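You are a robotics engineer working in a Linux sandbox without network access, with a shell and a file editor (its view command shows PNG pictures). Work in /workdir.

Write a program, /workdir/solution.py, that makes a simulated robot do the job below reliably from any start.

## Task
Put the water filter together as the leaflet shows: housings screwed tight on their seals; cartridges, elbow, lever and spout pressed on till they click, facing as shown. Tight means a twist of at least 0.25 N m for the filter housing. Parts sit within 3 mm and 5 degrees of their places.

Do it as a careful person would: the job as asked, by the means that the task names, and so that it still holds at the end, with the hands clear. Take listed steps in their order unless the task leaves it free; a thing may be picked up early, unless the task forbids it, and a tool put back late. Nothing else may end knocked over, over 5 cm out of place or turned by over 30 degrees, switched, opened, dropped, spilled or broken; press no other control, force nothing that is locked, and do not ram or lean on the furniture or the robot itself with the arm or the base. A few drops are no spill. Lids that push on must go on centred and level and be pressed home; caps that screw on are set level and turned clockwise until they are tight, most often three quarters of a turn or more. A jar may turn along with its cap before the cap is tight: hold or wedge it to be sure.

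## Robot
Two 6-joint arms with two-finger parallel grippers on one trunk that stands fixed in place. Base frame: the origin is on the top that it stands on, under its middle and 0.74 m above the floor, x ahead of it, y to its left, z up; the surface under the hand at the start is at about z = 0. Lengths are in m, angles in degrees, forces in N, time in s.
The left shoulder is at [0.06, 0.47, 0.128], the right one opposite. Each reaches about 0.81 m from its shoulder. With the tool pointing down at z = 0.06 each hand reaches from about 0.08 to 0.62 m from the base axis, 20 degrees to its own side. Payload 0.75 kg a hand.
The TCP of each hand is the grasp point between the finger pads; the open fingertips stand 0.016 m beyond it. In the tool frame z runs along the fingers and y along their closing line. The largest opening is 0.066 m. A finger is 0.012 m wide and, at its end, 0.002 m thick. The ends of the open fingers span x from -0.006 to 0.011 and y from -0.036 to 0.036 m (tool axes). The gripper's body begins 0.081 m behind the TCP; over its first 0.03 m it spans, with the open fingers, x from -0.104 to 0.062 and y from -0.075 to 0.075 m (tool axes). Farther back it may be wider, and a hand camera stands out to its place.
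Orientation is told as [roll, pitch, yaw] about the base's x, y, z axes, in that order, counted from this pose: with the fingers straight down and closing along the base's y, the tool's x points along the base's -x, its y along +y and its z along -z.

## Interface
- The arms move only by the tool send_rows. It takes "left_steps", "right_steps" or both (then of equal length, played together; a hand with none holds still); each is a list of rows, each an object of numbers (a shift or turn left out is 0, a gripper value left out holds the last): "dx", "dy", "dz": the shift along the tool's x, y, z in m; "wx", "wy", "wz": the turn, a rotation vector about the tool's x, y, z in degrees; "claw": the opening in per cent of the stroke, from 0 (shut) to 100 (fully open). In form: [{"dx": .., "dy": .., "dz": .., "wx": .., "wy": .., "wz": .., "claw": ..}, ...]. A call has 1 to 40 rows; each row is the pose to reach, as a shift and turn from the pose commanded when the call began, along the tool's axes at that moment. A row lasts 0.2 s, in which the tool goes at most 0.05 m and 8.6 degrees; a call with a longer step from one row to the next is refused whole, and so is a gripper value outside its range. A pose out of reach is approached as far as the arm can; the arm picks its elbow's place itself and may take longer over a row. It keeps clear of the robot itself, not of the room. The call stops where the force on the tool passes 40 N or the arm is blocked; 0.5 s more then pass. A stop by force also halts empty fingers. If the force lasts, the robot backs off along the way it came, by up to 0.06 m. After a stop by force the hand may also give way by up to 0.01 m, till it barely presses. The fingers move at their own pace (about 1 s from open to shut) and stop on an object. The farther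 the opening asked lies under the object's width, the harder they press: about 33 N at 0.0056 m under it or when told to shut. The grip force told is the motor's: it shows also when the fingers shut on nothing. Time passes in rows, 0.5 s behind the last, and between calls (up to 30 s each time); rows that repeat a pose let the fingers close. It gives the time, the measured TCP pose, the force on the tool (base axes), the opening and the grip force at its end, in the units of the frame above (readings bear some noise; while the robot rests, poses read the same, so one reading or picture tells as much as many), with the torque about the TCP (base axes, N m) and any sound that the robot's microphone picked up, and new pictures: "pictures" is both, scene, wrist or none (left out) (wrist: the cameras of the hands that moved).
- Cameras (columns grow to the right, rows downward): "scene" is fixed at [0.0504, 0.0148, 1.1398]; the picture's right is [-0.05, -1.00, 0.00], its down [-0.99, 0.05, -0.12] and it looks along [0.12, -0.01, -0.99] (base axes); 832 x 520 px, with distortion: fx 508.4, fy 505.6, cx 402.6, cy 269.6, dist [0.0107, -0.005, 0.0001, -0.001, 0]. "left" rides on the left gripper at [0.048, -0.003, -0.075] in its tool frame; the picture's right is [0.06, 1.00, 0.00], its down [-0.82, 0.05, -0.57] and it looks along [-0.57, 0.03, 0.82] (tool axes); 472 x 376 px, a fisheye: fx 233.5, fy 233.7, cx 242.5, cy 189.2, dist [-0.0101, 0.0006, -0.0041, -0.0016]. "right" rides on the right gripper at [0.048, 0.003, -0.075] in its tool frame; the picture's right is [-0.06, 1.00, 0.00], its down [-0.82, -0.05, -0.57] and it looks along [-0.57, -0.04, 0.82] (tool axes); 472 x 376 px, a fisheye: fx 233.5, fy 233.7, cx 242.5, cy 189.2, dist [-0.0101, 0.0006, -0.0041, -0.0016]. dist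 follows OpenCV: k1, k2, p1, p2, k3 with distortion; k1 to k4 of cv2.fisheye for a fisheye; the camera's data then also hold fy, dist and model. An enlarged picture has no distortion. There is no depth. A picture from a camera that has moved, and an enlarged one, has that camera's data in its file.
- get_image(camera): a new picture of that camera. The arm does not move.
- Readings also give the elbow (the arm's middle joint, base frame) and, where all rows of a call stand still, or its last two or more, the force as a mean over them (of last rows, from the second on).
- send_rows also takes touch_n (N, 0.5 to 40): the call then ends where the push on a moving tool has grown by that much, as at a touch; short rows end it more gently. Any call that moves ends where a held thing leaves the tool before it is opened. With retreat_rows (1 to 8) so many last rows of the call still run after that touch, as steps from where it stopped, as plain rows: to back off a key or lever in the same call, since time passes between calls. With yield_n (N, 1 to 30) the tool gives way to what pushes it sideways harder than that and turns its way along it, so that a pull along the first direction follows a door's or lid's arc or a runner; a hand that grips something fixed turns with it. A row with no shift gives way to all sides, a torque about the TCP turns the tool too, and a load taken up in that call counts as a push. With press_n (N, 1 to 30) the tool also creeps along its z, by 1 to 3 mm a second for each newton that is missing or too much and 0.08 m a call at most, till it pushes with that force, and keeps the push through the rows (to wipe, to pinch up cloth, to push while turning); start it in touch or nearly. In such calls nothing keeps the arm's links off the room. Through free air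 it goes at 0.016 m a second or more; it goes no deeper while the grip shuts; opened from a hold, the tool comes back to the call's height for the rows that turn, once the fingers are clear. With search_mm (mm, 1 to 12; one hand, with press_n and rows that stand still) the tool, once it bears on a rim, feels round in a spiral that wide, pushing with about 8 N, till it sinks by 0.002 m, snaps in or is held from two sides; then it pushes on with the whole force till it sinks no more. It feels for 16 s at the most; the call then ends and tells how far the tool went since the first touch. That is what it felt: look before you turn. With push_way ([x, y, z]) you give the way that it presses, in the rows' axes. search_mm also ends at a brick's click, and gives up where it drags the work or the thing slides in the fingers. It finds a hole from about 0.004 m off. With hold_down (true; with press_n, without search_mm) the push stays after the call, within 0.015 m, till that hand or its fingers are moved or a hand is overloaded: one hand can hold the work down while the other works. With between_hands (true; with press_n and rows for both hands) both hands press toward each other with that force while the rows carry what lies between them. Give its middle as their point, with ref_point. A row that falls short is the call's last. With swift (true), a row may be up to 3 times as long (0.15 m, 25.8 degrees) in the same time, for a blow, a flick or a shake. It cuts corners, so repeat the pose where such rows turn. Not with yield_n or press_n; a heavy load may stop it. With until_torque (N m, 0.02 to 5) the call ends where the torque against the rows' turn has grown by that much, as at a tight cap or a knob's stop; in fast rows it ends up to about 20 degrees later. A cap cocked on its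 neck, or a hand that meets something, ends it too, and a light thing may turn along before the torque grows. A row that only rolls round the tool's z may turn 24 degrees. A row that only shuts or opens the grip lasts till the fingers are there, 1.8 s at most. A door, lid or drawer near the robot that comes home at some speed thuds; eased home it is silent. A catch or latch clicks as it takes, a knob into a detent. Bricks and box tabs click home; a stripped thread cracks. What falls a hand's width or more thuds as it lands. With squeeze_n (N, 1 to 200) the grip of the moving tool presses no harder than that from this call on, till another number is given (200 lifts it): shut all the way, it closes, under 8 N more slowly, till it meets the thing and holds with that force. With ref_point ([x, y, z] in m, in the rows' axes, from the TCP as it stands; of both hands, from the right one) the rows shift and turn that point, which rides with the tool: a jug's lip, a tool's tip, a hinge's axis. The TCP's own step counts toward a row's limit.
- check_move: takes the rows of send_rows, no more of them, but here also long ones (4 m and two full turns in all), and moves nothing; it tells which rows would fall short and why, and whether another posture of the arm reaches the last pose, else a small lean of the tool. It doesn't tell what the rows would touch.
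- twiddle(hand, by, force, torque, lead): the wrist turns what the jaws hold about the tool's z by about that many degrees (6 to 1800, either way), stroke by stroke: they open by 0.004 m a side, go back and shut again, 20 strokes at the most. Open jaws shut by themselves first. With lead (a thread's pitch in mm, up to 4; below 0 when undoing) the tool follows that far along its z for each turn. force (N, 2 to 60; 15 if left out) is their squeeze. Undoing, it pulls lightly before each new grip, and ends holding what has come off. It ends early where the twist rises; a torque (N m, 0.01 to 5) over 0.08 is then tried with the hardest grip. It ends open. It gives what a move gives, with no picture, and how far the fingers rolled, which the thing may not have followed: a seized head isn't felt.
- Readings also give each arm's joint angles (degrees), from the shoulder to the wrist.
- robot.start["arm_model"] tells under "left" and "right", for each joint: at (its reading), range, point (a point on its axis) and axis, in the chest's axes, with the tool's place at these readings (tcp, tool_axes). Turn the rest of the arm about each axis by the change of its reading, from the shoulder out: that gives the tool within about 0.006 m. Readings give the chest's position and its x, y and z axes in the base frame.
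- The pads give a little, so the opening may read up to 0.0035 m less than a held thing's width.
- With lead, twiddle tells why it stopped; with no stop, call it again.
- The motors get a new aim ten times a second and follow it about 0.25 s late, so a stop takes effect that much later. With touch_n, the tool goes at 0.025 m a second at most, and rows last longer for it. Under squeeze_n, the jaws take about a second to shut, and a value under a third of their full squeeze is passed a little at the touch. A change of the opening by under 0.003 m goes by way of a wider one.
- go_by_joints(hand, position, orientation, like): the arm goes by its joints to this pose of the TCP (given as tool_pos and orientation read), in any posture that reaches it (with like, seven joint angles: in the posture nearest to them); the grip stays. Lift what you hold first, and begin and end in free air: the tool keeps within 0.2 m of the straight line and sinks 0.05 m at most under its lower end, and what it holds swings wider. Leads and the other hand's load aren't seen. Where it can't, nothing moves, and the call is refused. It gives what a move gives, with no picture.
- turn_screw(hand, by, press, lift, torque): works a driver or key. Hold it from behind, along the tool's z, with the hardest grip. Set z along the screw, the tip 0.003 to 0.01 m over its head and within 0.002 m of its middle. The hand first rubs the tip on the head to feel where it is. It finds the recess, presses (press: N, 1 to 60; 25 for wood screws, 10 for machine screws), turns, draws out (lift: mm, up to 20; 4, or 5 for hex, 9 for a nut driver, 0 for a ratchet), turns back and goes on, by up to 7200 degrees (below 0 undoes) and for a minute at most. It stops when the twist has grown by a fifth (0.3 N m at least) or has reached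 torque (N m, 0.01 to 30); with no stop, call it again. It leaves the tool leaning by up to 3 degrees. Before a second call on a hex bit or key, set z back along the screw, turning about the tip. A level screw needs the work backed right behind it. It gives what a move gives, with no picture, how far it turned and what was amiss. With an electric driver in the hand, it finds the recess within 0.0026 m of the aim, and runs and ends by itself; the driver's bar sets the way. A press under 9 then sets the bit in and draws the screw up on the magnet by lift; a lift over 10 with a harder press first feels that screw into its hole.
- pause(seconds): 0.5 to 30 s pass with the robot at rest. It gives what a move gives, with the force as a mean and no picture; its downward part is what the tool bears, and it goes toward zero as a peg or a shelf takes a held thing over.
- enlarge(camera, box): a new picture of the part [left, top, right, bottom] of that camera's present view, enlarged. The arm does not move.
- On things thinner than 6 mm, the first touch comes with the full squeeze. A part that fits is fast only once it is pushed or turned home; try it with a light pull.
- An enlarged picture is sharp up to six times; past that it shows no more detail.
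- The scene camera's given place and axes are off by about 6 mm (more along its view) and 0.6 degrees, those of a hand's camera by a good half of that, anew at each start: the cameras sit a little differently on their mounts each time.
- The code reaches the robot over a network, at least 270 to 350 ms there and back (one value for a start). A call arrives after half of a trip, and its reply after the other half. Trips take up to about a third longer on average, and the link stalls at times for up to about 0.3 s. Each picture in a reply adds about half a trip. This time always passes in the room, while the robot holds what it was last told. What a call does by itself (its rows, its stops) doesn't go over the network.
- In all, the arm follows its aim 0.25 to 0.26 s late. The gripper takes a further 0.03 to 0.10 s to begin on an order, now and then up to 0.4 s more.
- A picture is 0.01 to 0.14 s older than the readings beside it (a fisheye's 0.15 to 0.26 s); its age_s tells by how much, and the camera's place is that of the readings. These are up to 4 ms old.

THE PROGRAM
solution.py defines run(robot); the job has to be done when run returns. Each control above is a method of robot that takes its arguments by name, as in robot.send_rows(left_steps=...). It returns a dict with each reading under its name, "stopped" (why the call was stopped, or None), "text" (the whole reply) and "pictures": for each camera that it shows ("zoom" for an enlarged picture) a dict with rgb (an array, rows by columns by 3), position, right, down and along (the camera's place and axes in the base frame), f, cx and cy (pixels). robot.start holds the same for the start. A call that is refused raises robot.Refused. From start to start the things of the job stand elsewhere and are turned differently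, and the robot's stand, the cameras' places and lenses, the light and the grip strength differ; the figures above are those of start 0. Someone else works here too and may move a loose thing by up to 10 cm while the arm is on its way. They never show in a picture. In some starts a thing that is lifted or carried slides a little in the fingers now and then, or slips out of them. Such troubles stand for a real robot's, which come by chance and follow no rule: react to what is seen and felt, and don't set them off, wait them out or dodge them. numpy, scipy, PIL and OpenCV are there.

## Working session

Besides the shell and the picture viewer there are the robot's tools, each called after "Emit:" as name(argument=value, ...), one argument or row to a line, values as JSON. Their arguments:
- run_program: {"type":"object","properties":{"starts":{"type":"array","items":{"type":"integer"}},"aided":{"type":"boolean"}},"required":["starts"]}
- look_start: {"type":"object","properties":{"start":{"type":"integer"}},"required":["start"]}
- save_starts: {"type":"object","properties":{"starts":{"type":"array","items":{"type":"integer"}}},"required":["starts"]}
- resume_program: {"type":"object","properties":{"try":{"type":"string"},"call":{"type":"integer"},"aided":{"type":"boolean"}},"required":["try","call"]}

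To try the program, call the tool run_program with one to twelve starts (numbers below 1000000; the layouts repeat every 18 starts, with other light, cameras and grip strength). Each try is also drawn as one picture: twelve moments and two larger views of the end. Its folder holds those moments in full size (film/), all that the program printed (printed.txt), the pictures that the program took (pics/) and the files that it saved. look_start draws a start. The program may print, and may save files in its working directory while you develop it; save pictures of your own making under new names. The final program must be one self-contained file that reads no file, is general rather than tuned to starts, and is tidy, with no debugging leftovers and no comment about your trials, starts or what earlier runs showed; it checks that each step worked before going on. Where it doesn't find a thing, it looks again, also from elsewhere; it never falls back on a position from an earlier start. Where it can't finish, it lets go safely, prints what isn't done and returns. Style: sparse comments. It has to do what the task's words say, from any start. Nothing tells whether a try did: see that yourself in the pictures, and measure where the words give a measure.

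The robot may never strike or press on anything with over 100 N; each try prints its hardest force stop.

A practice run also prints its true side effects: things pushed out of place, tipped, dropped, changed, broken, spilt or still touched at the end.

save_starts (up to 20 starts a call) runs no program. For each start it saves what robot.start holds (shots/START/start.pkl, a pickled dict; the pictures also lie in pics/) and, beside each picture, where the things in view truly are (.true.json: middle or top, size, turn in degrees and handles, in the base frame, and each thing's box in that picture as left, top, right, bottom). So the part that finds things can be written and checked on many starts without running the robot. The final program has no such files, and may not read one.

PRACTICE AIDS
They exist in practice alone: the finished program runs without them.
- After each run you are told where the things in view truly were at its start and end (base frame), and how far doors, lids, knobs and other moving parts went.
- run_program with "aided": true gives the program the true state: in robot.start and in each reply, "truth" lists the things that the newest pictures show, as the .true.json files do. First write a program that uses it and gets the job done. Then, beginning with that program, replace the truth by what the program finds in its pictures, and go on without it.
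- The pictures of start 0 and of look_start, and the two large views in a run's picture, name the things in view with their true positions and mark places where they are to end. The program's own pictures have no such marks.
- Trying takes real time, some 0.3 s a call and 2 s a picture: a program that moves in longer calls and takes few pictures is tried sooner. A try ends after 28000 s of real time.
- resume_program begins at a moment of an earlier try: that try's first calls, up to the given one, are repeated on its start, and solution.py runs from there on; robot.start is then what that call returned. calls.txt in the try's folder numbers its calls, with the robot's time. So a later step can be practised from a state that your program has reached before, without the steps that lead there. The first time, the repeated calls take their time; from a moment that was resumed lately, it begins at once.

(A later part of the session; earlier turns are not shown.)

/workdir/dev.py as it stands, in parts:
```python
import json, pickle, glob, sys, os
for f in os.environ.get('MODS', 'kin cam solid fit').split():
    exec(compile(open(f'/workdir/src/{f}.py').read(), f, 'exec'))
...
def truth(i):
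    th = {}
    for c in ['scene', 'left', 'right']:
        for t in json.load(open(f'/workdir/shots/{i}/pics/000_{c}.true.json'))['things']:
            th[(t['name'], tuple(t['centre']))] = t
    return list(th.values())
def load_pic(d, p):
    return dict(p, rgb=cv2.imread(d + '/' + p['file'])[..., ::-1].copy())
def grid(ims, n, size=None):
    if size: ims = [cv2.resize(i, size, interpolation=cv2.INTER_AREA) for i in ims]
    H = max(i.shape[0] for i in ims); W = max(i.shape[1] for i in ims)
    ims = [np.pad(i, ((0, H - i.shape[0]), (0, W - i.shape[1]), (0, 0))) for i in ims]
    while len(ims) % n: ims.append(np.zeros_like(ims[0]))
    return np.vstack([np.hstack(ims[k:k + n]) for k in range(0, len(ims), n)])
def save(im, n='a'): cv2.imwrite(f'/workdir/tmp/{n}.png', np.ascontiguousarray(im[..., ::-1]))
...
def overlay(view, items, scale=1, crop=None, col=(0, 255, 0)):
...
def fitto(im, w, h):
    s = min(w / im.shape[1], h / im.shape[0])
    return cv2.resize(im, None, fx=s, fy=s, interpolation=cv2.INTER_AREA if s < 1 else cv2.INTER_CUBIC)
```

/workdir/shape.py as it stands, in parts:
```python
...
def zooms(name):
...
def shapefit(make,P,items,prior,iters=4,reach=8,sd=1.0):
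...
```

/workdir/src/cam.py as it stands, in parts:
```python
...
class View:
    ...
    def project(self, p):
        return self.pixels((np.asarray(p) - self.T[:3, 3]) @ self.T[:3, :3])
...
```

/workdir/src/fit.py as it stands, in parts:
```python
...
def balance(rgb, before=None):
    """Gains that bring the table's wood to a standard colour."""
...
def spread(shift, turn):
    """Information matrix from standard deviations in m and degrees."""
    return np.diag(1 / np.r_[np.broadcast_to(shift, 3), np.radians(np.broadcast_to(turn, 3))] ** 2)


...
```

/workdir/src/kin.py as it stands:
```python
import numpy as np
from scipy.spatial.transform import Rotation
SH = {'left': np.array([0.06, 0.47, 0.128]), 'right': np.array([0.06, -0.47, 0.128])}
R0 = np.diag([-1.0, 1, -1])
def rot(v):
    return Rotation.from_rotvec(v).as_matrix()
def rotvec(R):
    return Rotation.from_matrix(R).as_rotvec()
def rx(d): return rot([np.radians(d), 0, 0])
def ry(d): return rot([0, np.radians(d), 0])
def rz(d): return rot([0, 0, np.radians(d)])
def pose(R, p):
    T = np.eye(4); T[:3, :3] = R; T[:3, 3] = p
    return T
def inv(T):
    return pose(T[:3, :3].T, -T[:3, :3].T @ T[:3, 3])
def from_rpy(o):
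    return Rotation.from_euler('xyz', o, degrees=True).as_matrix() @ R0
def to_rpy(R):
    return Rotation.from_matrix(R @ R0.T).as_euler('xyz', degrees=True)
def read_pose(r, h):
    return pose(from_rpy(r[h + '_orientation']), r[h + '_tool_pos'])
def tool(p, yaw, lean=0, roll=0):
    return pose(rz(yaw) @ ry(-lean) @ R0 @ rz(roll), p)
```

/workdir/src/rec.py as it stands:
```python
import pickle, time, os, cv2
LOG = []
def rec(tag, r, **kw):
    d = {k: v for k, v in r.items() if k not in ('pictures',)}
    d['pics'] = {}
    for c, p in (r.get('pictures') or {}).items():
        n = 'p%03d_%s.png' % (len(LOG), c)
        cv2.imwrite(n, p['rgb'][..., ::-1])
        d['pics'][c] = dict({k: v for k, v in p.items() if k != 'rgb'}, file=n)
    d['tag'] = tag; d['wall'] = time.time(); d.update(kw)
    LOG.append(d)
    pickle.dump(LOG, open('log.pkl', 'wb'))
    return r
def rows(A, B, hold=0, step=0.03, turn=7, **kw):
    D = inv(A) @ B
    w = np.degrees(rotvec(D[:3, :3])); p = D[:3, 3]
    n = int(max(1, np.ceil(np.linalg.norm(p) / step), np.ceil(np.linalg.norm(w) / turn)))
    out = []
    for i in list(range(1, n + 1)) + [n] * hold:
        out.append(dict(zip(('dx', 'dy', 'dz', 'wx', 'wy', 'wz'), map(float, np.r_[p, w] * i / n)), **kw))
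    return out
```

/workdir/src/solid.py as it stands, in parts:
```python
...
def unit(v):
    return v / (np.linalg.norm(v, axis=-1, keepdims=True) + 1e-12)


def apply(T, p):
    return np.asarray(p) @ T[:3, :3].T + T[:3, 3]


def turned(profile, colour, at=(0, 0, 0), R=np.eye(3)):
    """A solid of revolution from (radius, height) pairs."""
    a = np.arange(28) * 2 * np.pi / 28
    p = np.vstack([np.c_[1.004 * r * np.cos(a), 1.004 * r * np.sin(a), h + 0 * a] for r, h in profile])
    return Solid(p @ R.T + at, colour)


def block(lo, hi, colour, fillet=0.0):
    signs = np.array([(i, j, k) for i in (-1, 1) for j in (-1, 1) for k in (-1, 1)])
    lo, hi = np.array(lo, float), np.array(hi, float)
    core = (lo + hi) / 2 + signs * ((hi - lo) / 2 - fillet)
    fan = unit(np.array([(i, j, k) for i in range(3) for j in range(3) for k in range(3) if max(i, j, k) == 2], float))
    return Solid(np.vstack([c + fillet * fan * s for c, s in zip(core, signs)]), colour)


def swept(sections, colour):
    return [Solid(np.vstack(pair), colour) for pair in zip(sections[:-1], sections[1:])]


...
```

View /workdir/tmp/a.png

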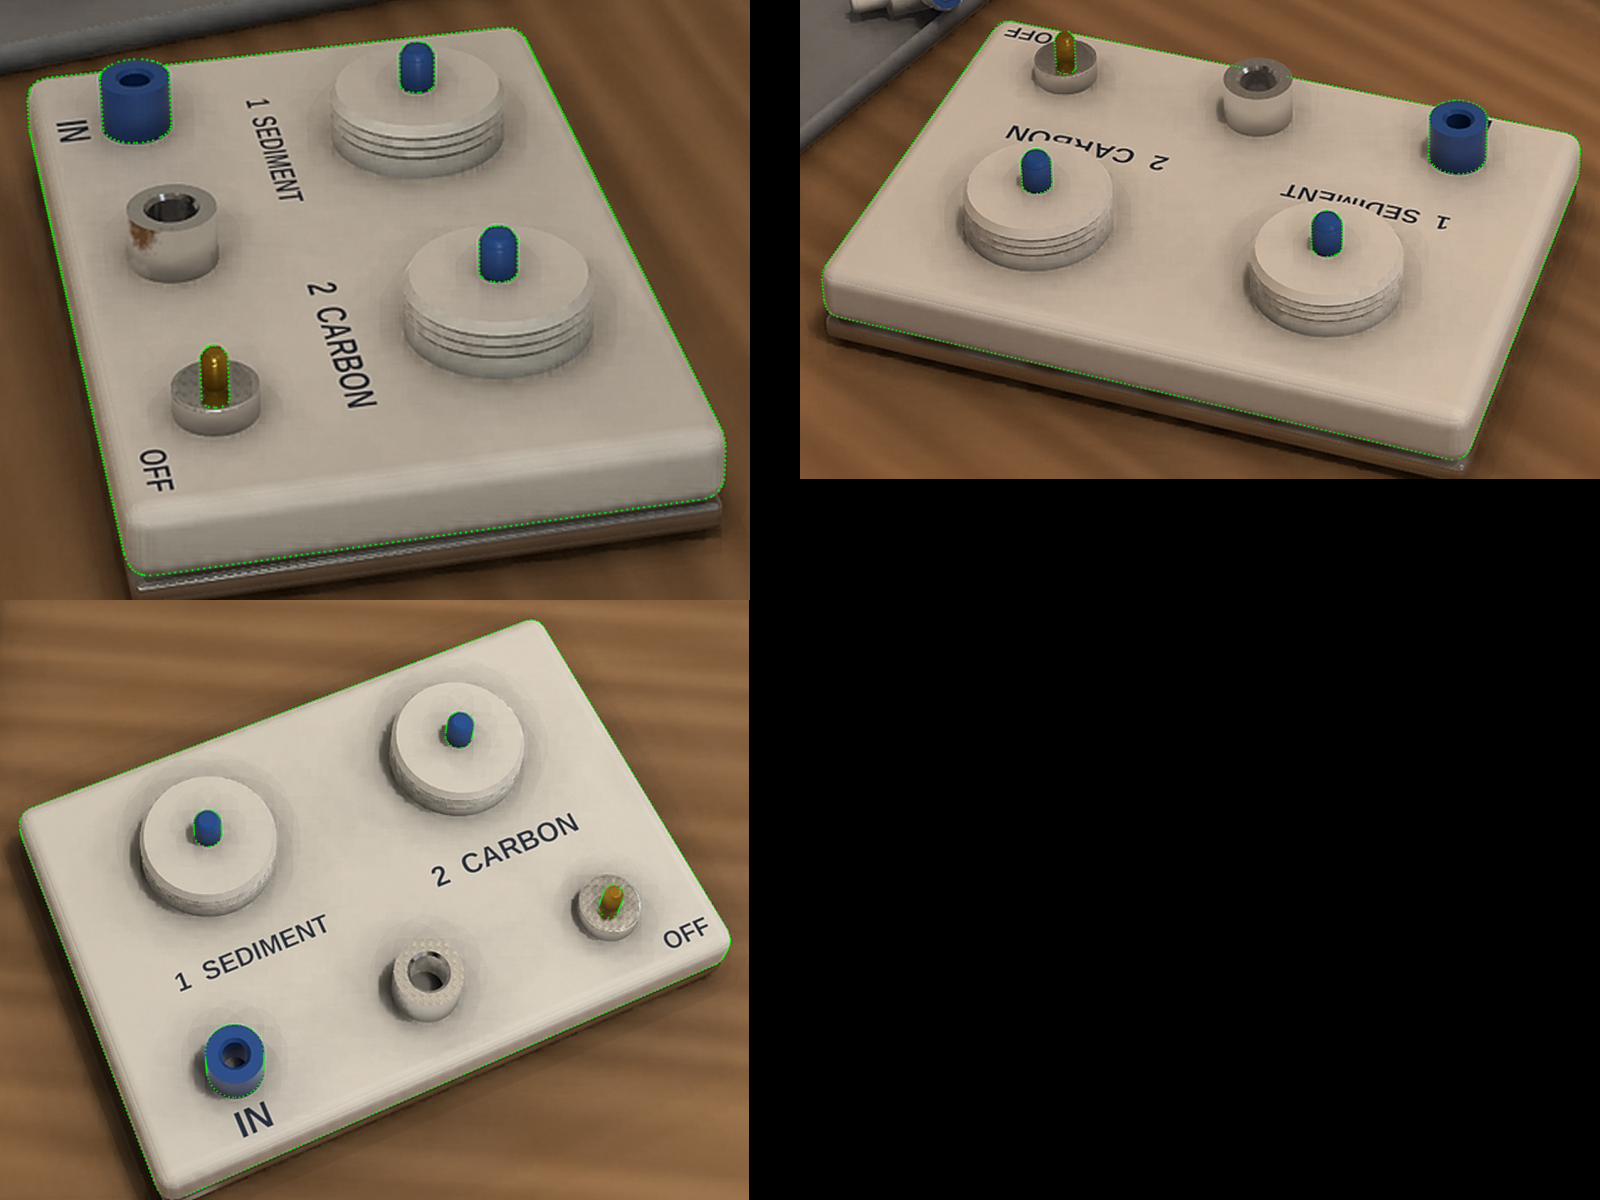

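```bash
cd /workdir; cat > t2.py <<'EOF'
from shape import *
import sys
def elbow(P):
    return [turned([(P['sr']-P['sc2'],0),(P['sr'],P['sc']),(P['sr'],P['sl'])],'white'),
      turned([(8,P['sl']),(8,42-P['tc']),(P['tr'],42)],'white'),
      turned([(P['pr'],0),(P['pr'],P['pl'])],'white',(0,0,P['ph']),ry(-90)),
      turned([(P['cr'],P['pl']),(P['cr'],26)],'blue',(0,0,P['ph']),ry(-90))]
def lever(P):
    return [turned([(11,0),(11,23-P['c']),(11-P['c2'],23)],'blue'), block([-P['w'],-40,P['lo']],[P['w'],-5,P['hi']],'blue',1.2)]
def cart(col):
    return lambda P:[turned([(19,0),(19,P['a'])],col),turned([(P['r'],P['a']),(P['r'],P['b'])],col),turned([(P['r2'],P['b']),(P['r2'],100-P['c']),(P['r2']-P['c'],100)],col)]
def housing(P):
    return [turned([(29,0),(29,P['a'])],'blue'),turned([(P['r'],P['a']),(P['r'],P['b'])],None),turned([(P['r2'],P['b']),(P['r2'],P['c']),(P['r3'],P['d'])],'blue'),turned([(P['k'],P['d']),(P['k'],142),(P['k']-2,144)],'blue')]
def seal(P):
    return swept([np.array([[r*1.004,0,z] for r in (P['ri'],29.5) for z in (0,P['h'])])@rz(a).T for a in np.arange(0,361,15)],'red')
def spout(P):
    ring=np.array([[np.cos(a),np.sin(a),0] for a in np.arange(12)*np.pi/6])*P['r']*1.02
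    R=P['R']; zc=P['top']-P['r']-R
    sec=[ring+[0,0,P['b2']]]+[(ring+[0,R,0])@rx(a).T+[0,-R,zc] for a in np.linspace(0,P['ang']*3,11)]
    sec.append(sec[-1]+rx(P['ang']*3)@[0,0,P['tail']])
    return [turned([(P['br'],P['b0']),(P['br'],P['b1']),(P['br2'],P['b2'])],'chrome')]+swept(sec,'chrome')+[turned([(P['hr'],0),(P['hr'],P['b0']-.5)],'chrome')]
def start(name,make,P,poses,reaches=(80,40,20,10),prior=spread(0.015,8)):
    items=[]
    for v,t,s in zooms(name):
        c=np.array(t['centre']); M=make(P); allc=np.vstack([q.corners for q in M]); mid=(allc.min(0)+allc.max(0))/2
        best=None
        col={'elbow':'white','lever':'blue','seal':'red'}.get(name)
        for R in poses(t):
          for off in ([(0,0)] if name in('housing',) else [(0,0),(1,0),(-1,0),(0,1),(0,-1)]):
            f=Fit([v],M,pose(R,c-R@mid+v.T[:3,:2]@off*0.01),prior,reaches=reaches,spacing=8)
            if best is None or f.score>best.score: best=f
        if best.score>0.5: items.append([v,best.T])
    return items
ims=[]
def go(name,make,P,poses,show=2,**kw):
    items=start(name,make,P,poses,**kw); print(name,end=': ')
    P=shapefit(make,P,items,spread(0.03,10),iters=5,reach=12,sd=3)
    ims.extend(fitto(overlay(v,[(make(P),T)],1,15),390,330) for v,T,_ in items[:show])
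    return items
go('elbow',elbow,dict(sr=4,sc=1.5,sc2=1,sl=12,tc=4,tr=5,pr=7.5,pl=23,ph=33,cr=6),lambda t:[rz(t['yaw']+a)@rx(f) for a in (0,180) for f in (90,-90)],3)
go('lever',lever,dict(c=2,c2=2,w=4,lo=9,hi=22),lambda t:[rz(t['yaw'])],1)
go('sediment',cart('white'),dict(a=14,r=18.3,b=95,r2=18.5,c=1.5),lambda t:[np.eye(3)],1)
go('carbon',cart('black'),dict(a=14,r=18.3,b=95,r2=18.5,c=1.5),lambda t:[np.eye(3)],1)
go('filter housing',housing,dict(a=16,r=28,b=118,r2=29,c=124,r3=26,d=128,k=20),lambda t:[np.eye(3)],2,reaches=(40,20,10))
go('seal',seal,dict(ri=25.5,h=4),lambda t:[np.eye(3)],1)
go('spout',spout,dict(r=5.5,R=30,top=165,ang=60,tail=18,br=10.5,b0=14,b1=42,b2=48,br2=6.5,hr=11),lambda t:[rz(t['yaw'])],3,reaches=(30,15,8))
save(grid(ims,4))
EOF
export OMP_NUM_THREADS=1 OPENBLAS_NUM_THREADS=1; time python3 t2.py | sed 's/np.float64//g'
```

```text
elbow: sr=4.01(0.03) sc=1.29(0.19) sc2=1.18(0.24) sl=11.93(0.15) tc=3.78(0.18) tr=5.21(0.12) pr=7.52(0.03) pl=22.02(0.05) ph=32.41(0.07) cr=6.07(0.04) scores [(0.55), (0.78)]
lever: c=1.90(0.12) c2=1.52(0.09) w=3.73(0.05) lo=8.63(0.10) hi=22.06(0.12) scores [(0.8), (0.76)]
sediment: a=13.30(0.18) r=18.50(0.03) b=94.03(0.33) r2=18.98(0.06) c=0.92(0.31) scores [(0.81), (0.99), (0.92)]
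carbon: a=13.33(0.34) r=18.80(0.05) b=93.04(0.76) r2=19.05(0.07) c=1.83(0.53) scores [(0.72), (0.89), (0.79)]
filter housing: a=16.05(1.34) r=28.00(3.00) b=122.03(0.35) r2=28.78(0.14) c=125.49(0.21) r3=25.43(1.50) d=129.08(1.63) k=19.62(0.13) scores [(0.79), (0.64)]
seal: ri=25.39(0.02) h=3.37(0.03) scores [(0.94), (0.94), (0.72), (0.94), (0.93), (0.93)]
spout: r=4.90(0.04) R=28.68(0.30) top=165.56(0.51) ang=58.64(0.15) tail=16.79(0.43) br=10.63(0.12) b0=15.80(0.64) b1=36.90(0.58) b2=47.73(1.77) br2=6.03(0.88) hr=11.57(0.12) scores [(0.6), (0.72), (0.7)]
real	0m7.283s
user	0m7.015s
sys	0m0.148s
```

View /workdir/tmp/a.png

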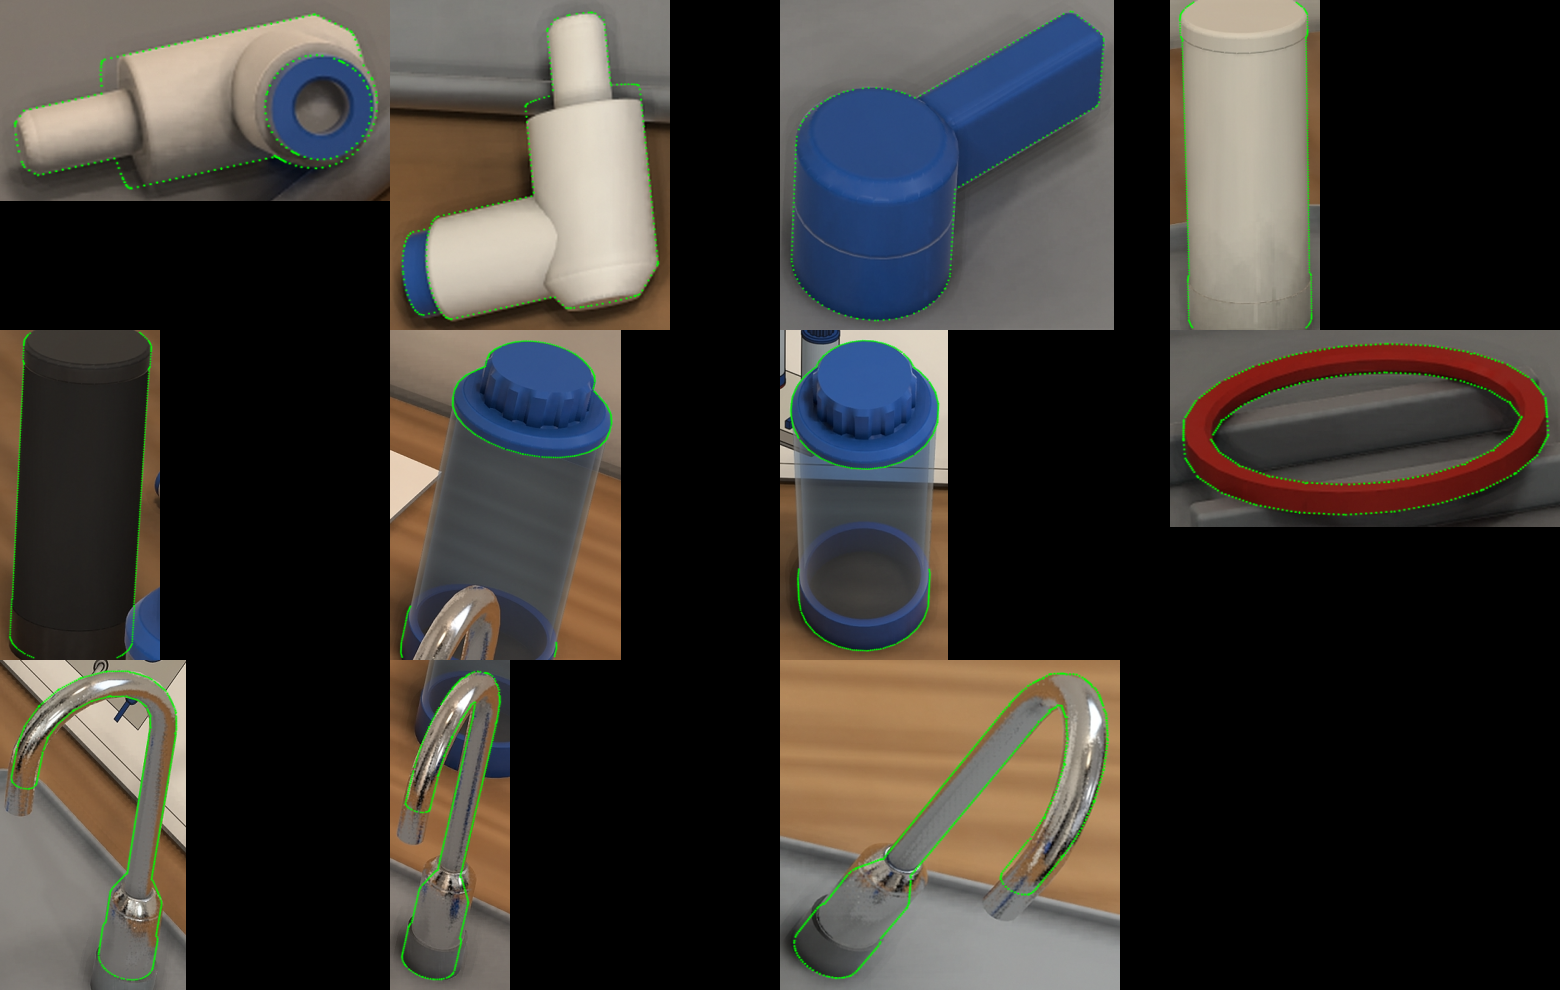

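```bash
cd /workdir; export OMP_NUM_THREADS=1 OPENBLAS_NUM_THREADS=1; sed -n '1,/^go(.elbow/p' t2.py | head -n -1 > t2lib.py; cat > t3.py <<'EOF'
from t2lib import *
go('elbow',elbow,dict(sr=4,sc=1.3,sc2=1.1,sl=14,tc=4,tr=5.2,pr=7.5,pl=22,ph=32,cr=6),lambda t:[rz(t['yaw']+a)@rx(f) for a in (0,180) for f in (90,-90)],2)
its=[]
for v,t,s in zooms('spout'):
    P=dict(r=5,R=30,top=165,ang=60,tail=20,br=10.5,b0=14,b1=44,b2=50,br2=6.5,hr=11.5)
    best=max((Fit([v],spout(P),pose(rz(t['yaw']),np.array(t['centre'])-rz(t['yaw'])@[0,-0.0273,0.0825]+[0,0,dz]),spread(0.015,3),reaches=(30,15,8)) for dz in (-.02,-.015,-.01,-.005,0,.005,.01)),key=lambda f:f.score)
    its.append([v,best.T])
P=shapefit(spout,P,its,spread(0.03,10),iters=5,reach=12,sd=3)
ims.extend(fitto(overlay(v,[(spout(P),T)],1,25),390,400) for v,T,_ in its)
def tray(P):
    return [block([-135,-135,-30],[135,135,P['h']],'grey',0)]
for n in ('cartridge tray','housing tray','leaflet'):
    v,t,s=zooms(n)[-1 if n!='leaflet' else 0]; ims.append(fitto(v.rgb,390,400))
    if n=='cartridge tray':
        for v,t,s in zooms(n)[:1]: ims.append(fitto(v.rgb,390,400))
save(grid(ims,5))
EOF
python3 t3.py | sed 's/np.float64//g'
```

```text
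elbow: sr=4.01(0.02) sc=1.27(0.19) sc2=0.83(0.12) sl=13.90(0.07) tc=4.19(0.16) tr=5.05(0.10) pr=7.50(0.02) pl=21.98(0.05) ph=32.06(0.05) cr=6.10(0.03) scores [(0.68), (0.65), (0.95)]
r=4.81(0.04) R=30.28(0.26) top=165.03(0.50) ang=59.55(0.14) tail=18.44(0.40) br=10.51(0.10) b0=13.19(0.87) b1=41.87(0.51) b2=50.79(2.69) br2=7.06(1.12) hr=12.05(0.13) scores [(0.75), (0.74), (0.79)]Traceback (most recent call last):
  File "/workdir/t3.py", line 13, in <module>
    v,t,s=zooms(n)[-1 if n!='leaflet' else 0]; ims.append(fitto(v.rgb,390,400))
          ~~~~~~~~^^^^^^^^^^^^^^^^^^^^^^^^^^^
IndexError: list index out of range
```

View /workdir/tmp/a.png

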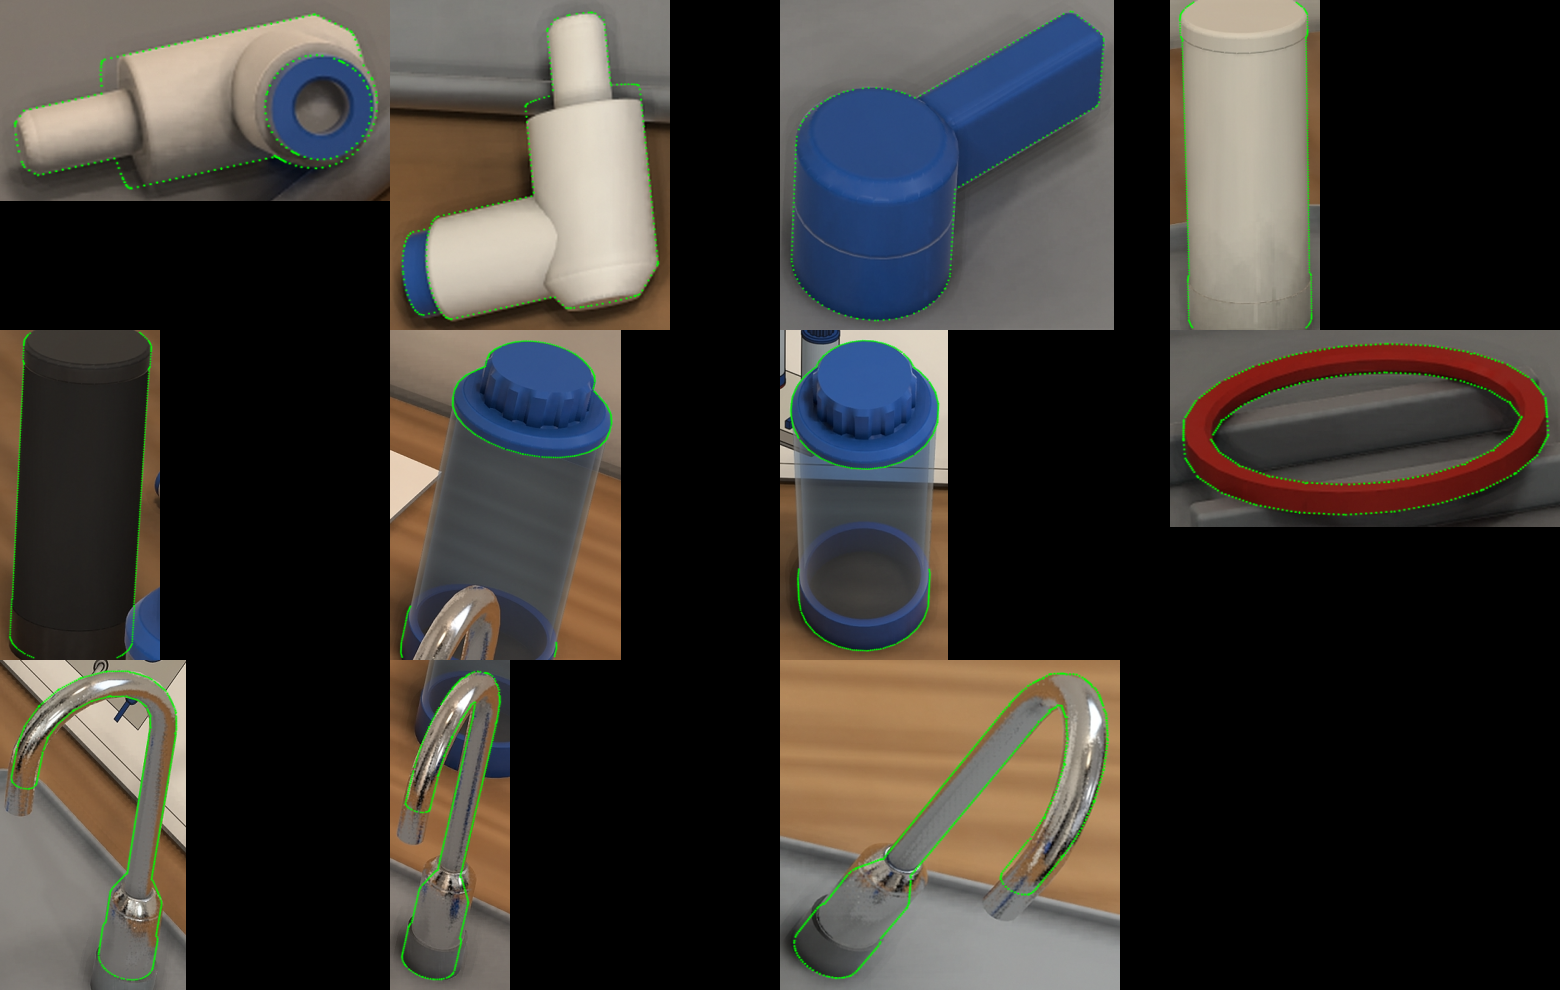

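```bash
cd /workdir; export OMP_NUM_THREADS=1 OPENBLAS_NUM_THREADS=1; cat > src/parts.py <<'EOF'
def foot_model():
    m = [block([-110, -75, 10.5], [110, 75, 32], 'white', 6)]
    for x in (-50, 50):
        m += [turned([(24.7, 32), (24.7, 46), (23, 48)], 'white', (x, 30, 0)),
              turned([(4.7, 48), (4.7, 58), (3.7, 60)], 'blue', (x, 30, 0))]
    return m + [turned([(9.6, 32), (9.6, 48)], 'blue', (-72, -47, 0)),
                turned([(11, 32), (11, 48)], None, (0, -47, 0)),
                turned([(10, 32), (10, 38)], None, (72, -47, 0)),
                turned([(3.3, 38), (3.3, 48), (2.1, 50)], 'brass', (72, -47, 0))]


def cartridge_model(colour):
    return [turned([(19, 0), (19, 13.5)], colour), turned([(18.6, 13.5), (18.6, 94)], colour),
            turned([(19, 94), (19, 98.7), (17.7, 100)], colour)]


def spout_model():
    ring = np.array([rz(a) @ [5.05, 0, 0] for a in range(0, 360, 30)])
    bend = [(ring + [0, 30, 0]) @ rx(a).T + [0, -30, 130] for a in range(0, 181, 18)]
    return [turned([(5, 0), (6, 1.5), (6, 14)], 'chrome'), turned([(10.5, 14), (10.5, 42), (6.5, 50)], 'chrome'),
            *swept([ring + [0, 0, 50], *bend, bend[-1] - [0, 0, 19]], 'chrome')]


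MODELS = {
    'foot': foot_model(),
    'seal': swept([np.array([[r, 0, z] for r in (25.55, 29.6) for z in (0, 3.5)]) @ rz(a).T for a in range(0, 361, 15)], 'red'),
    'elbow': [turned([(3.1, 0), (4, 1.3), (4, 14)], 'white'), turned([(8, 14), (8, 38), (5, 42)], 'white'),
              turned([(7.5, 0), (7.5, 22)], 'white', (0, 0, 32), ry(-90)),
              turned([(6, 22), (6, 26)], 'blue', (0, 0, 32), ry(-90))],
    'lever': [turned([(11, 0), (11, 21), (9.5, 23)], 'blue'), block([-3.7, -40, 8.6], [3.7, -5, 22], 'blue', 1.2)],
    'sediment': cartridge_model('white'),
    'carbon': cartridge_model('black'),
    'housing': [turned([(29, 0), (29, 16)], 'blue'), turned([(28, 16), (28, 122)], None),
                turned([(28.9, 122), (28.9, 125.5), (25.5, 129)], 'blue'),
                turned([(19.7, 129), (19.7, 142), (17.7, 144)], 'blue')],
    'spout': spout_model(),
}
EOF
cat >> src/kin.py <<'EOF'
SIDE = {'left': 1, 'right': -1}
def joints_of(r, h):
    q = np.radians(np.delete(r[h + '_joint angles'], 2))
    return q * ([-1, 1, 1, -1, 1, 1] if h == 'left' else [1, 1, 1, 1, 1, -1])
def spin(axis, a):
    c, s = np.cos(a), np.sin(a)
    return np.array([[c, 0, s], [0, 1, 0], [-s, 0, c]] if axis == 1 else [[c, -s, 0], [s, c, 0], [0, 0, 1]])
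def chain(h, q):
    """Tool pose, and the point and axis of each joint."""
    R, p, points, axes = np.eye(3), SH[h], [], []
    for a, axis, link in zip(q, (2, 1, 1, 2, 1, 2), ([0, 0, 0], [0.06, 0, 0.3], [0, 0, 0.3], [0, 0, 0], [0, 0, 0.2], [0, 0, 0])):
        points.append(p); axes.append(R[:, axis])
        R = R @ spin(axis, a)
        p = p + R @ link
    return pose(R, p), np.array(points), np.array(axes)
EOF
sed -i "s/'kin cam solid fit'/'kin cam solid fit parts'/" dev.py
cat > t4.py <<'EOF'
from dev import *
import itertools
L=pickle.load(open('runs/004_start13/log.pkl','rb'))
for h in ('left','right'):
    best=[]
    for sg in itertools.product((1,-1),repeat=3):
        e=[]
        for l in L:
            if l['tag']=='move' and l['hand']==h:
                q=np.radians(np.delete(l[h+'_joint angles'],2))*[sg[0],1,1,sg[1],1,sg[2]]
                T=chain(h,q)[0]; M=read_pose(l,h); e.append(np.r_[(M[:3,3]-T[:3,3])*1000,np.degrees(rotvec(M[:3,:3]@T[:3,:3].T))])
        best.append((np.abs(e).mean(),sg,np.mean(e,0),np.std(e,0)))
    print(h,min(best,key=lambda b:b[0]))
ims=[]
for s in (13,14,9):
    d=f'runs/004_start{s}'; L=pickle.load(open(d+'/log.pkl','rb'))
    t=[t for t in truth(s) if 'foot' in t['name']][0]; B=pose(rz(t['yaw']),[*t['centre'][:2],0])
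    for i,l in enumerate(L):
        if l['tag']=='pic':
            h=l['hand']; p=load_pic(d,l['pics'][h]); v=View(p,gain=balance(p['rgb']))
            best=max((Fit([v],MODELS['foot'],pose(B[:3,:3],B[:3,3]+o),spread(0.03,3),reaches=(24,12,6,3)) for o in [np.zeros(3),*np.eye(3)*0.02,*np.eye(3)*-0.02]),key=lambda f:f.score)
            C=B@inv(best.T)@v.T; M=read_pose(L[i-1],h); X=inv(M)@v.T; A=C@inv(X)
            az=joints_of(L[i-1],h)[0]; Rz=rz(np.degrees(az))
            if s!=9: print(s,h[0],round(best.score,2),'d(rad,tan,z)',np.round((A[:3,3]-M[:3,3])@Rz*1000,1),'rot',np.round(np.degrees(rotvec(A[:3,:3]@M[:3,:3].T))@Rz,2),np.round(np.degrees(joints_of(L[i-1],h))))
            if s==14 and len(ims)<3: ims.append(overlay(v,[(MODELS['foot'],best.T)],1))
save(grid(ims,3))
EOF
python3 t4.py
```

```text
left (np.float64(0.17288710493734602), (-1, -1, -1), array([-0.2691,  0.3091,  0.3148, -0.0295, -0.0203,  0.0439]), array([0.156 , 0.2399, 0.1627, 0.0478, 0.0513, 0.0448]))
right (np.float64(0.18234841052737413), (1, 1, 1), array([-0.1145, -0.241 ,  0.414 ,  0.0501, -0.017 , -0.0497]), array([0.2299, 0.2141, 0.331 , 0.0489, 0.0491, 0.0682]))
13 l 0.83 d(rad,tan,z) [ 5.3 -3.4 -5.1] rot [ 0.99 -1.19  2.13] [-57.   8.  82.   0.  91.   0.]
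13 l 0.82 d(rad,tan,z) [ 3.3 -5.2 -5.4] rot [ 0.49 -0.98  2.08] [-57.   8.  82.   0.  91. -60.]
13 l 0.85 d(rad,tan,z) [ 5.2  0.1 -4.4] rot [ 1.3  -0.75  2.14] [-57.   8.  82.  -0.  91.  60.]
13 l 0.91 d(rad,tan,z) [ 5.5 -3.6 -4.3] rot [ 0.98 -1.1   2.32] [-57.   0.  87.   0.  94.   0.]
13 l 0.95 d(rad,tan,z) [ 3.6 -3.7 -5.8] rot [ 1.77 -1.02  2.03] [-57.  12.  73.  -0. 115.  -0.]
13 l 0.9 d(rad,tan,z) [ 6.5 -3.1 -4.1] rot [ 0.58 -1.23  2.09] [-57.   7.  85.  -0.  80.  -0.]
13 l 0.85 d(rad,tan,z) [ 7.1 -0.8 -2.8] rot [ 0.78 -1.32  1.86] [-61.   2.  93.   8.  75.  35.]
13 l 0.86 d(rad,tan,z) [ 5.4 -3.1 -5.2] rot [ 1.03 -1.21  2.12] [-57.   8.  82.   0.  90.   0.]
13 r 0.97 d(rad,tan,z) [ 1.4  2.1 -1.1] rot [ 1.81 -0.54  2.77] [ 62.  28.  52.   0. 101.  -0.]
13 r 0.82 d(rad,tan,z) [-0.4  0.6 -0.7] rot [ 2.22 -0.23  2.65] [ 62.  29.  52.   0. 101. -60.]
13 r 0.89 d(rad,tan,z) [ 0.6  6.3 -1. ] rot [ 1.32 -0.9   2.7 ] [ 62.  29.  52.  -0. 101.  60.]
13 r 0.94 d(rad,tan,z) [ 1.4  2.5 -1.2] rot [ 1.84 -0.47  2.71] [ 62.  19.  63.  -0. 100.   0.]
13 r 1.0 d(rad,tan,z) [ 0.2  1.8 -2.9] rot [ 2.53 -0.45  2.85] [ 62.  33.  40.  -0. 126.  -0.]
13 r 1.0 d(rad,tan,z) [2.2 2.1 0.3] rot [ 1.29 -0.42  2.45] [62. 25. 62.  0. 85. -0.]
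13 r 0.9 d(rad,tan,z) [2.9 3.9 1.7] rot [ 0.99 -0.96  2.23] [59. 18. 72.  8. 78. 34.]
13 r 0.99 d(rad,tan,z) [ 1.5  2.1 -0.7] rot [ 1.78 -0.42  2.7 ] [62. 26. 56. -0. 97. -0.]
14 l 0.88 d(rad,tan,z) [ 1.6  5.8 -0.4] rot [ 4.82 -0.4   0.32] [-69.   5.  88.  -0.  89.   0.]
14 l 0.8 d(rad,tan,z) [ 5.   6.7 -1.8] rot [ 4.47 -0.1   0.26] [-69.   4.  89.  -0.  89. -60.]
14 l 0.8 d(rad,tan,z) [ 0.6  3.8 -1. ] rot [ 4.87 -0.23  0.26] [-69.   4.  89.  -0.  89.  60.]
14 l 0.89 d(rad,tan,z) [ 2.7  7.2 -0.6] rot [ 4.8  -0.36  0.61] [-69.  -5.  94.  -0.  93.   0.]
14 l 0.9 d(rad,tan,z) [ 3.1  6.5 -0.6] rot [ 5.49 -0.24  0.63] [-69.   6.  81.  -0. 113.  -0.]
14 l 0.89 d(rad,tan,z) [ 1.7  4.5 -1.7] rot [ 4.41 -0.41  0.15] [-69.   2.  92.   0.  78.   0.]
14 l 0.83 d(rad,tan,z) [2.2 4.4 0.7] rot [ 4.22 -0.68 -0.04] [-74.  -4. 100.   9.  74.  36.]
14 l 0.88 d(rad,tan,z) [ 1.7  6.1 -0.4] rot [ 4.7  -0.34  0.41] [-69.   2.  89.  -0.  89.   0.]
14 r 0.95 d(rad,tan,z) [0.3 3.8 0.7] rot [ 2.38 -0.62 -2.21] [71. 14. 75.  0. 93.  0.]
14 r 0.82 d(rad,tan,z) [0.  2.7 1. ] rot [ 2.15 -0.47 -2.15] [ 71.  14.  75.   0.  93. -60.]
14 r 0.83 d(rad,tan,z) [-0.1  4.6  0.9] rot [ 2.39 -0.3  -2.19] [71. 14. 74. -0. 93. 60.]
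14 r 0.93 d(rad,tan,z) [0.7 4.1 1.5] rot [ 2.42 -0.43 -2.06] [71.  5. 82.  0. 95.  0.]
14 r 0.98 d(rad,tan,z) [1.3 3.5 0.2] rot [ 2.01 -0.41 -1.98] [ 71.  18.  65.  -0. 118.   0.]
14 r 0.94 d(rad,tan,z) [-0.1  2.4  1.3] rot [ 2.78 -0.54 -2.24] [71. 12. 79.  0. 81.  0.]
14 r 0.92 d(rad,tan,z) [0.7 2.6 2.9] rot [ 2.84 -0.13 -2.37] [68.  6. 87.  8. 76. 35.]
14 r 0.95 d(rad,tan,z) [0.4 3.5 0.5] rot [ 2.42 -0.54 -2.2 ] [71. 14. 75.  0. 93.  0.]
```

```bash
cd /workdir; export OMP_NUM_THREADS=1 OPENBLAS_NUM_THREADS=1; sed -i "s/return q \* (.*/return q * ([-1, 1, 1, -1, 1, -1] if h == 'left' else 1)/" src/kin.py; cat >> src/kin.py <<'EOF'
def solve(h, T):
    """Joint angles for a tool pose (elbow up, wrist unflipped), or None if out of reach."""
    w = T[:3, 3] - 0.2 * T[:3, 2] - SH[h]
    r, upper = np.hypot(w[0], w[1]), np.hypot(0.06, 0.3)
    bend = (r * r + w[2] ** 2 - upper ** 2 - 0.09) / (0.6 * upper)
    if abs(bend) > 1:
        return None
    bend, kink = np.arccos(bend), np.arctan2(0.06, 0.3)
    waist = np.arctan2(w[1], w[0])
    shoulder = np.arctan2(r, w[2]) - np.arctan2(0.3 * np.sin(bend), upper + 0.3 * np.cos(bend)) - kink
    W = (spin(2, waist) @ spin(1, shoulder + bend + kink)).T @ T[:3, :3]
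    return np.array([waist, shoulder, bend + kink, np.arctan2(W[1, 2], W[0, 2]), np.arccos(np.clip(W[2, 2], -1, 1)), np.arctan2(W[2, 1], -W[2, 0])])
EOF
python3 -c "
from dev import *
L=pickle.load(open('runs/004_start13/log.pkl','rb'))
prev=None
for l in L:
    if l['tag'] in('step','move') and l['hand']=='right':
        h=l['hand']; qc=solve(h,l['cmd']); q=solve(h,read_pose(l,h))
        if prev is not None and (l['tag']=='move' or l['t']<137 or l['t']>150): print(l['tag'],np.round(np.degrees(qc-prev[0]),2),np.round(np.degrees(q-prev[1]),2),np.round(np.degrees(qc-q),2))
        prev=qc,q
" | sed 's/  */ /g' | head -40
cat > src/exp3.py <<'EOF'
def run(robot):
    rec('start', robot.start)
    th = {t['name']: t for t in robot.start['truth']}
    b = np.array(th['water filter foot']['centre'])
    rng = np.random.default_rng(1)
    for h, o in (('left', 'right'), ('right', 'left')):
        P = tool([0.27, SIDE[o] * 0.44, 0.38], -SIDE[o] * 5, 20)
        rec('park', robot.go_by_joints(hand=o, position=list(P[:3, 3]), orientation=list(to_rpy(P[:3, :3]))), cmd=P, hand=o)
        d = b - SH[h]; az = np.degrees(np.arctan2(d[1], d[0]))
        poses = []
        while len(poses) < 26:
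            T = tool(b + rng.uniform([-0.2, -0.25, 0.19], [0.05, 0.25, 0.33]), az + rng.uniform(-70, 70), rng.choice([0, rng.uniform(-20, 70)]), rng.uniform(-180, 180))
            q = solve(h, T)
            if q is None or np.any(np.abs(np.degrees(q) - [0, 0, 90, 0, 70, 0]) > [120, 60, 62, 70, 50, 160]) or T[0, 3] < 0.14 or T[0, 3] > 0.38 or abs(T[1, 3]) > 0.25:
                continue
            c = apply(inv(T), b) - [0.048, 0, -0.075]
            if unit(c) @ unit(np.array([-0.35, 0, 0.93])) > 0.93:
                poses.append(q)
        order = [poses.pop()]
        while poses:
            order.append(poses.pop(int(np.argmin([np.abs(p - order[-1]).sum() for p in poses]))))
        C = None
        for q in order:
            T = chain(h, q)[0]
            if C is None:
                r = robot.go_by_joints(hand=h, position=list(T[:3, 3]), orientation=list(to_rpy(T[:3, :3])))
            else:
                n = int(np.abs(q - qc).sum() / 0.13) + 4
                steps = [rows(C, chain(h, qc + (q - qc) * min(1, i / n))[0])[-1] for i in range(1, min(n, 38) + 3)]
                q = qc + (q - qc) * min(1, len(steps) / n); T = chain(h, q)[0]
                r = robot.send_rows(**{h + '_steps': steps})
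            C, qc = T, q
            rec('move', r, cmd=T, hand=h)
            if r['stopped']:
                print(r['stopped']); C = read_pose(r, h); qc = solve(h, C)
            rec('pic', robot.get_image(camera=h), hand=h)
        # fingers against the leaflet, and seen from the side
        T = tool([0.36, 0.06 * SIDE[h] + th['filter leaflet']['centre'][1], 0.26], -SIDE[h] * 30, 0)
        rec('fmove', robot.go_by_joints(hand=h, position=list(T[:3, 3]), orientation=list(to_rpy(T[:3, :3]))), cmd=T, hand=h)
        for claw in (100, 60, 25, 0, 100):
            r = rec('claw', robot.send_rows(**{h + '_steps': [{'claw': claw}] * 2}, pictures='wrist'), hand=h, claw=claw)
            rec('clawzoom', robot.enlarge(camera=h, box=[150, 100, 340, 250]), hand=h)
        for yaw in (-45, 45):
            T = tool([0.33, 0.1 * SIDE[h], 0.25], yaw)
            r = rec('gmove', robot.go_by_joints(hand=h, position=list(T[:3, 3]), orientation=list(to_rpy(T[:3, :3]))), cmd=T, hand=h)
            v = View(robot.start['pictures']['scene'])
            u = v.project(T[:3, 3] + [0, 0, 0.09]); m = 0.15 * v.f / np.linalg.norm(T[:3, 3] - v.T[:3, 3])
            rec('gzoom', robot.enlarge(camera='scene', box=[max(0, u[0] - m), max(0, u[1] - m), min(831, u[0] + m), min(519, u[1] + m)]), hand=h)
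    rec('scene', robot.get_image(camera='scene'))
EOF
cat src/kin.py src/cam.py src/solid.py src/rec.py src/exp3.py > solution.py
```

```text
move [ 0. 0. 0. 0. 0. 60.] [ 0.18 0.28 -0.38 -0.07 -0.15 59.66] [ 0.05 -0.36 -0.71 -0.03 0.12 0.27]
move [ 0. 0. 0. 0. 0. -120.] [ 0.01 0.17 -0.1 -0.28 -0.05 -119.43] [ 0.04 -0.53 -0.6 0.25 0.17 -0.3 ]
move [ 0. -11.43 12.18 0. -0.74 60. ] [-0.03 -9.49 11.31 0.14 -0.58 59.39] [ 0.07 -2.47 0.27 0.11 0. 0.31]
move [ 0. 19.63 -29.91 -0. 30.28 0. ] [ 0.1 14.06 -22.99 0.03 25.53 0.36] [-0.03 3.1 -6.65 0.08 4.75 -0.05]
move [ 0. -12.29 24.98 0. -42.69 0. ] [ -0.02 -8.55 21.45 0.07 -40.89 0.03] [-0.01 -0.63 -3.12 0.01 2.95 -0.09]
move [ -3.33 -6.95 11.44 8.29 -7. -33.8 ] [ -3.37 -6.87 11.04 8.52 -6.89 -34.47] [ 0.03 -0.72 -2.72 -0.22 2.84 0.58]
move [ 3.33 11.04 -18.68 -8.29 20.16 33.8 ] [ 3.31 8.37 -16.88 -8.61 19.33 34.4 ] [ 0.05 1.96 -4.52 0.1 3.66 -0.01]
step [ 0. -0.57 0.94 0. -0.37 0. ] [ 0.04 -0.03 0.15 -0. -0.12 0.04] [ 0.01 1.42 -3.73 0.1 3.41 -0.05]
step [ 0. -0.56 0.92 0. -0.36 -0. ] [-0.01 -0.05 0.7 0. -0.15 -0.01] [ 0.03 0.92 -3.51 0.1 3.19 -0.03]
step [ 0. -0.55 0.9 0. -0.35 0. ] [ 0.02 0.02 0.86 0. -0.37 0.02] [ 0. 0.35 -3.46 0.1 3.21 -0.06]
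step [ 0. -0.54 0.88 0. -0.34 -0. ] [ 0.01 -0.08 0.58 0. -0.21 0.01] [-0.01 -0.12 -3.16 0.1 3.08 -0.07]
step [ 0. -0.53 0.86 0. -0.33 0. ] [ 0.02 -0.21 0.99 0. -0.38 0.02] [-0.02 -0.44 -3.29 0.1 3.13 -0.09]
step [ 0. 0.53 -0.86 0. 0.33 -0. ] [-0.02 -0.03 -0.09 -0. 0.02 -0.02] [-0.01 0.12 -4.06 0.1 3.45 -0.07]
step [ 0. 0.54 -0.88 0. 0.34 0. ] [ 0.01 -0. -0.59 -0. 0.19 0.01] [-0.02 0.66 -4.36 0.1 3.59 -0.09]
step [ 0. 0.55 -0.9 0. 0.35 -0. ] [ 0.01 -0.02 -0.94 -0. 0.26 0. ] [-0.03 1.23 -4.31 0.1 3.68 -0.09]
step [ 0. 0.56 -0.92 0. 0.36 0. ] [ 0.02 0.04 -0.82 -0. 0.39 0.02] [-0.05 1.76 -4.41 0.1 3.65 -0.11]
step [ 0. 0.57 -0.94 0. 0.37 -0. ] [-0.03 0.46 -1. 0. 0.44 -0.03] [-0.03 1.86 -4.35 0.1 3.58 -0.09]
step [ 0. 0.58 -0.96 0. 0.38 -0. ] [ 0.02 0.48 -0.87 -0. 0.3 0.02] [-0.05 1.97 -4.44 0.1 3.67 -0.11]
step [ 0. 0.59 -0.99 0. 0.4 0. ] [-0. 0.42 -0.52 -0. 0.1 -0. ] [-0.05 2.13 -4.91 0.1 3.97 -0.11]
step [ 0. 0.6 -1.02 0. 0.41 -0. ] [-0. 0.69 -1.16 -0. 0.47 -0.01] [-0.04 2.04 -4.76 0.1 3.92 -0.1 ]
step [ 0.23 0. -0. 0. 0. 0.23] [ 0.07 0.04 -0.08 -0. 0.04 0.07] [ 0.12 2.01 -4.68 0.1 3.87 0.06]
step [ 0.23 0. -0.01 0. 0. 0.23] [ 0.29 0.06 -0.16 -0.01 0.1 0.29] [ 0.06 1.95 -4.52 0.11 3.78 0. ]
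step [ 0.23 0.01 -0.01 0. 0. 0.23] [ 0.2 -0.02 -0. -0. 0.02 0.2 ] [ 0.09 1.98 -4.53 0.12 3.76 0.03]
step [ 0. -0.13 0.6 0. -0.48 0. ] [ 0.01 -0.09 0.36 -0. -0.27 0.11] [-0.18 1.74 -4.03 0.09 3.5 -0.34]
step [ 0. -0.12 0.59 0. -0.47 0. ] [-0. 0.06 0.49 -0. -0.46 -0. ] [-0.18 1.55 -3.94 0.09 3.48 -0.34]
step [ 0. -0.11 0.58 0. -0.47 -0. ] [-0.02 0.05 0.26 -0. -0.21 -0.02] [-0.16 1.39 -3.62 0.09 3.23 -0.32]
step [ 0. -0.11 0.57 0. -0.46 -0. ] [-0. -0.01 0.73 -0. -0.62 -0. ] [-0.15 1.29 -3.78 0.09 3.39 -0.31]
step [ 0. -0.1 0.56 0. -0.46 0. ] [-0.02 -0.06 0.37 0. -0.31 -0.02] [-0.13 1.25 -3.6 0.09 3.24 -0.3 ]
step [ 0. 0.1 -0.56 0. 0.46 -0. ] [-0.01 -0.03 0.09 0. -0.06 -0.01] [-0.13 1.39 -4.24 0.09 3.76 -0.29]
step [ 0. 0.11 -0.57 0. 0.46 0. ] [-0.01 0.09 -0.18 -0. 0.4 -0.01] [-0.12 1.41 -4.63 0.1 3.82 -0.28]
step [ 0. 0.11 -0.58 0. 0.47 0. ] [-0. 0.06 -0.76 -0. 0.7 -0. ] [-0.12 1.46 -4.44 0.1 3.59 -0.28]
step [ 0. 0.12 -0.59 0. 0.47 -0. ] [-0.01 -0.01 -0.33 0. 0.24 -0.01] [-0.11 1.59 -4.71 0.1 3.82 -0.27]
step [ 0. 0.13 -0.6 0. 0.48 -0. ] [ 0. 0.01 -0.67 0. 0.46 -0. ] [-0.11 1.7 -4.63 0.09 3.83 -0.27]
step [ 0. 0.13 -0.61 0. 0.48 0. ] [ 0.01 -0.03 -0.29 -0. 0.33 0.01] [-0.13 1.87 -4.95 0.09 3.99 -0.28]
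step [ 0. 0.14 -0.63 0. 0.49 -0. ] [-0.02 0.1 -0.86 0. 0.66 -0.02] [-0.1 1.9 -4.72 0.09 3.81 -0.26]
step [ 0. 0.15 -0.64 0. 0.49 0. ] [ 0.02 0.02 -0.23 -0. 0.31 0.02] [-0.13 2.03 -5.13 0.1 4. -0.29]
```

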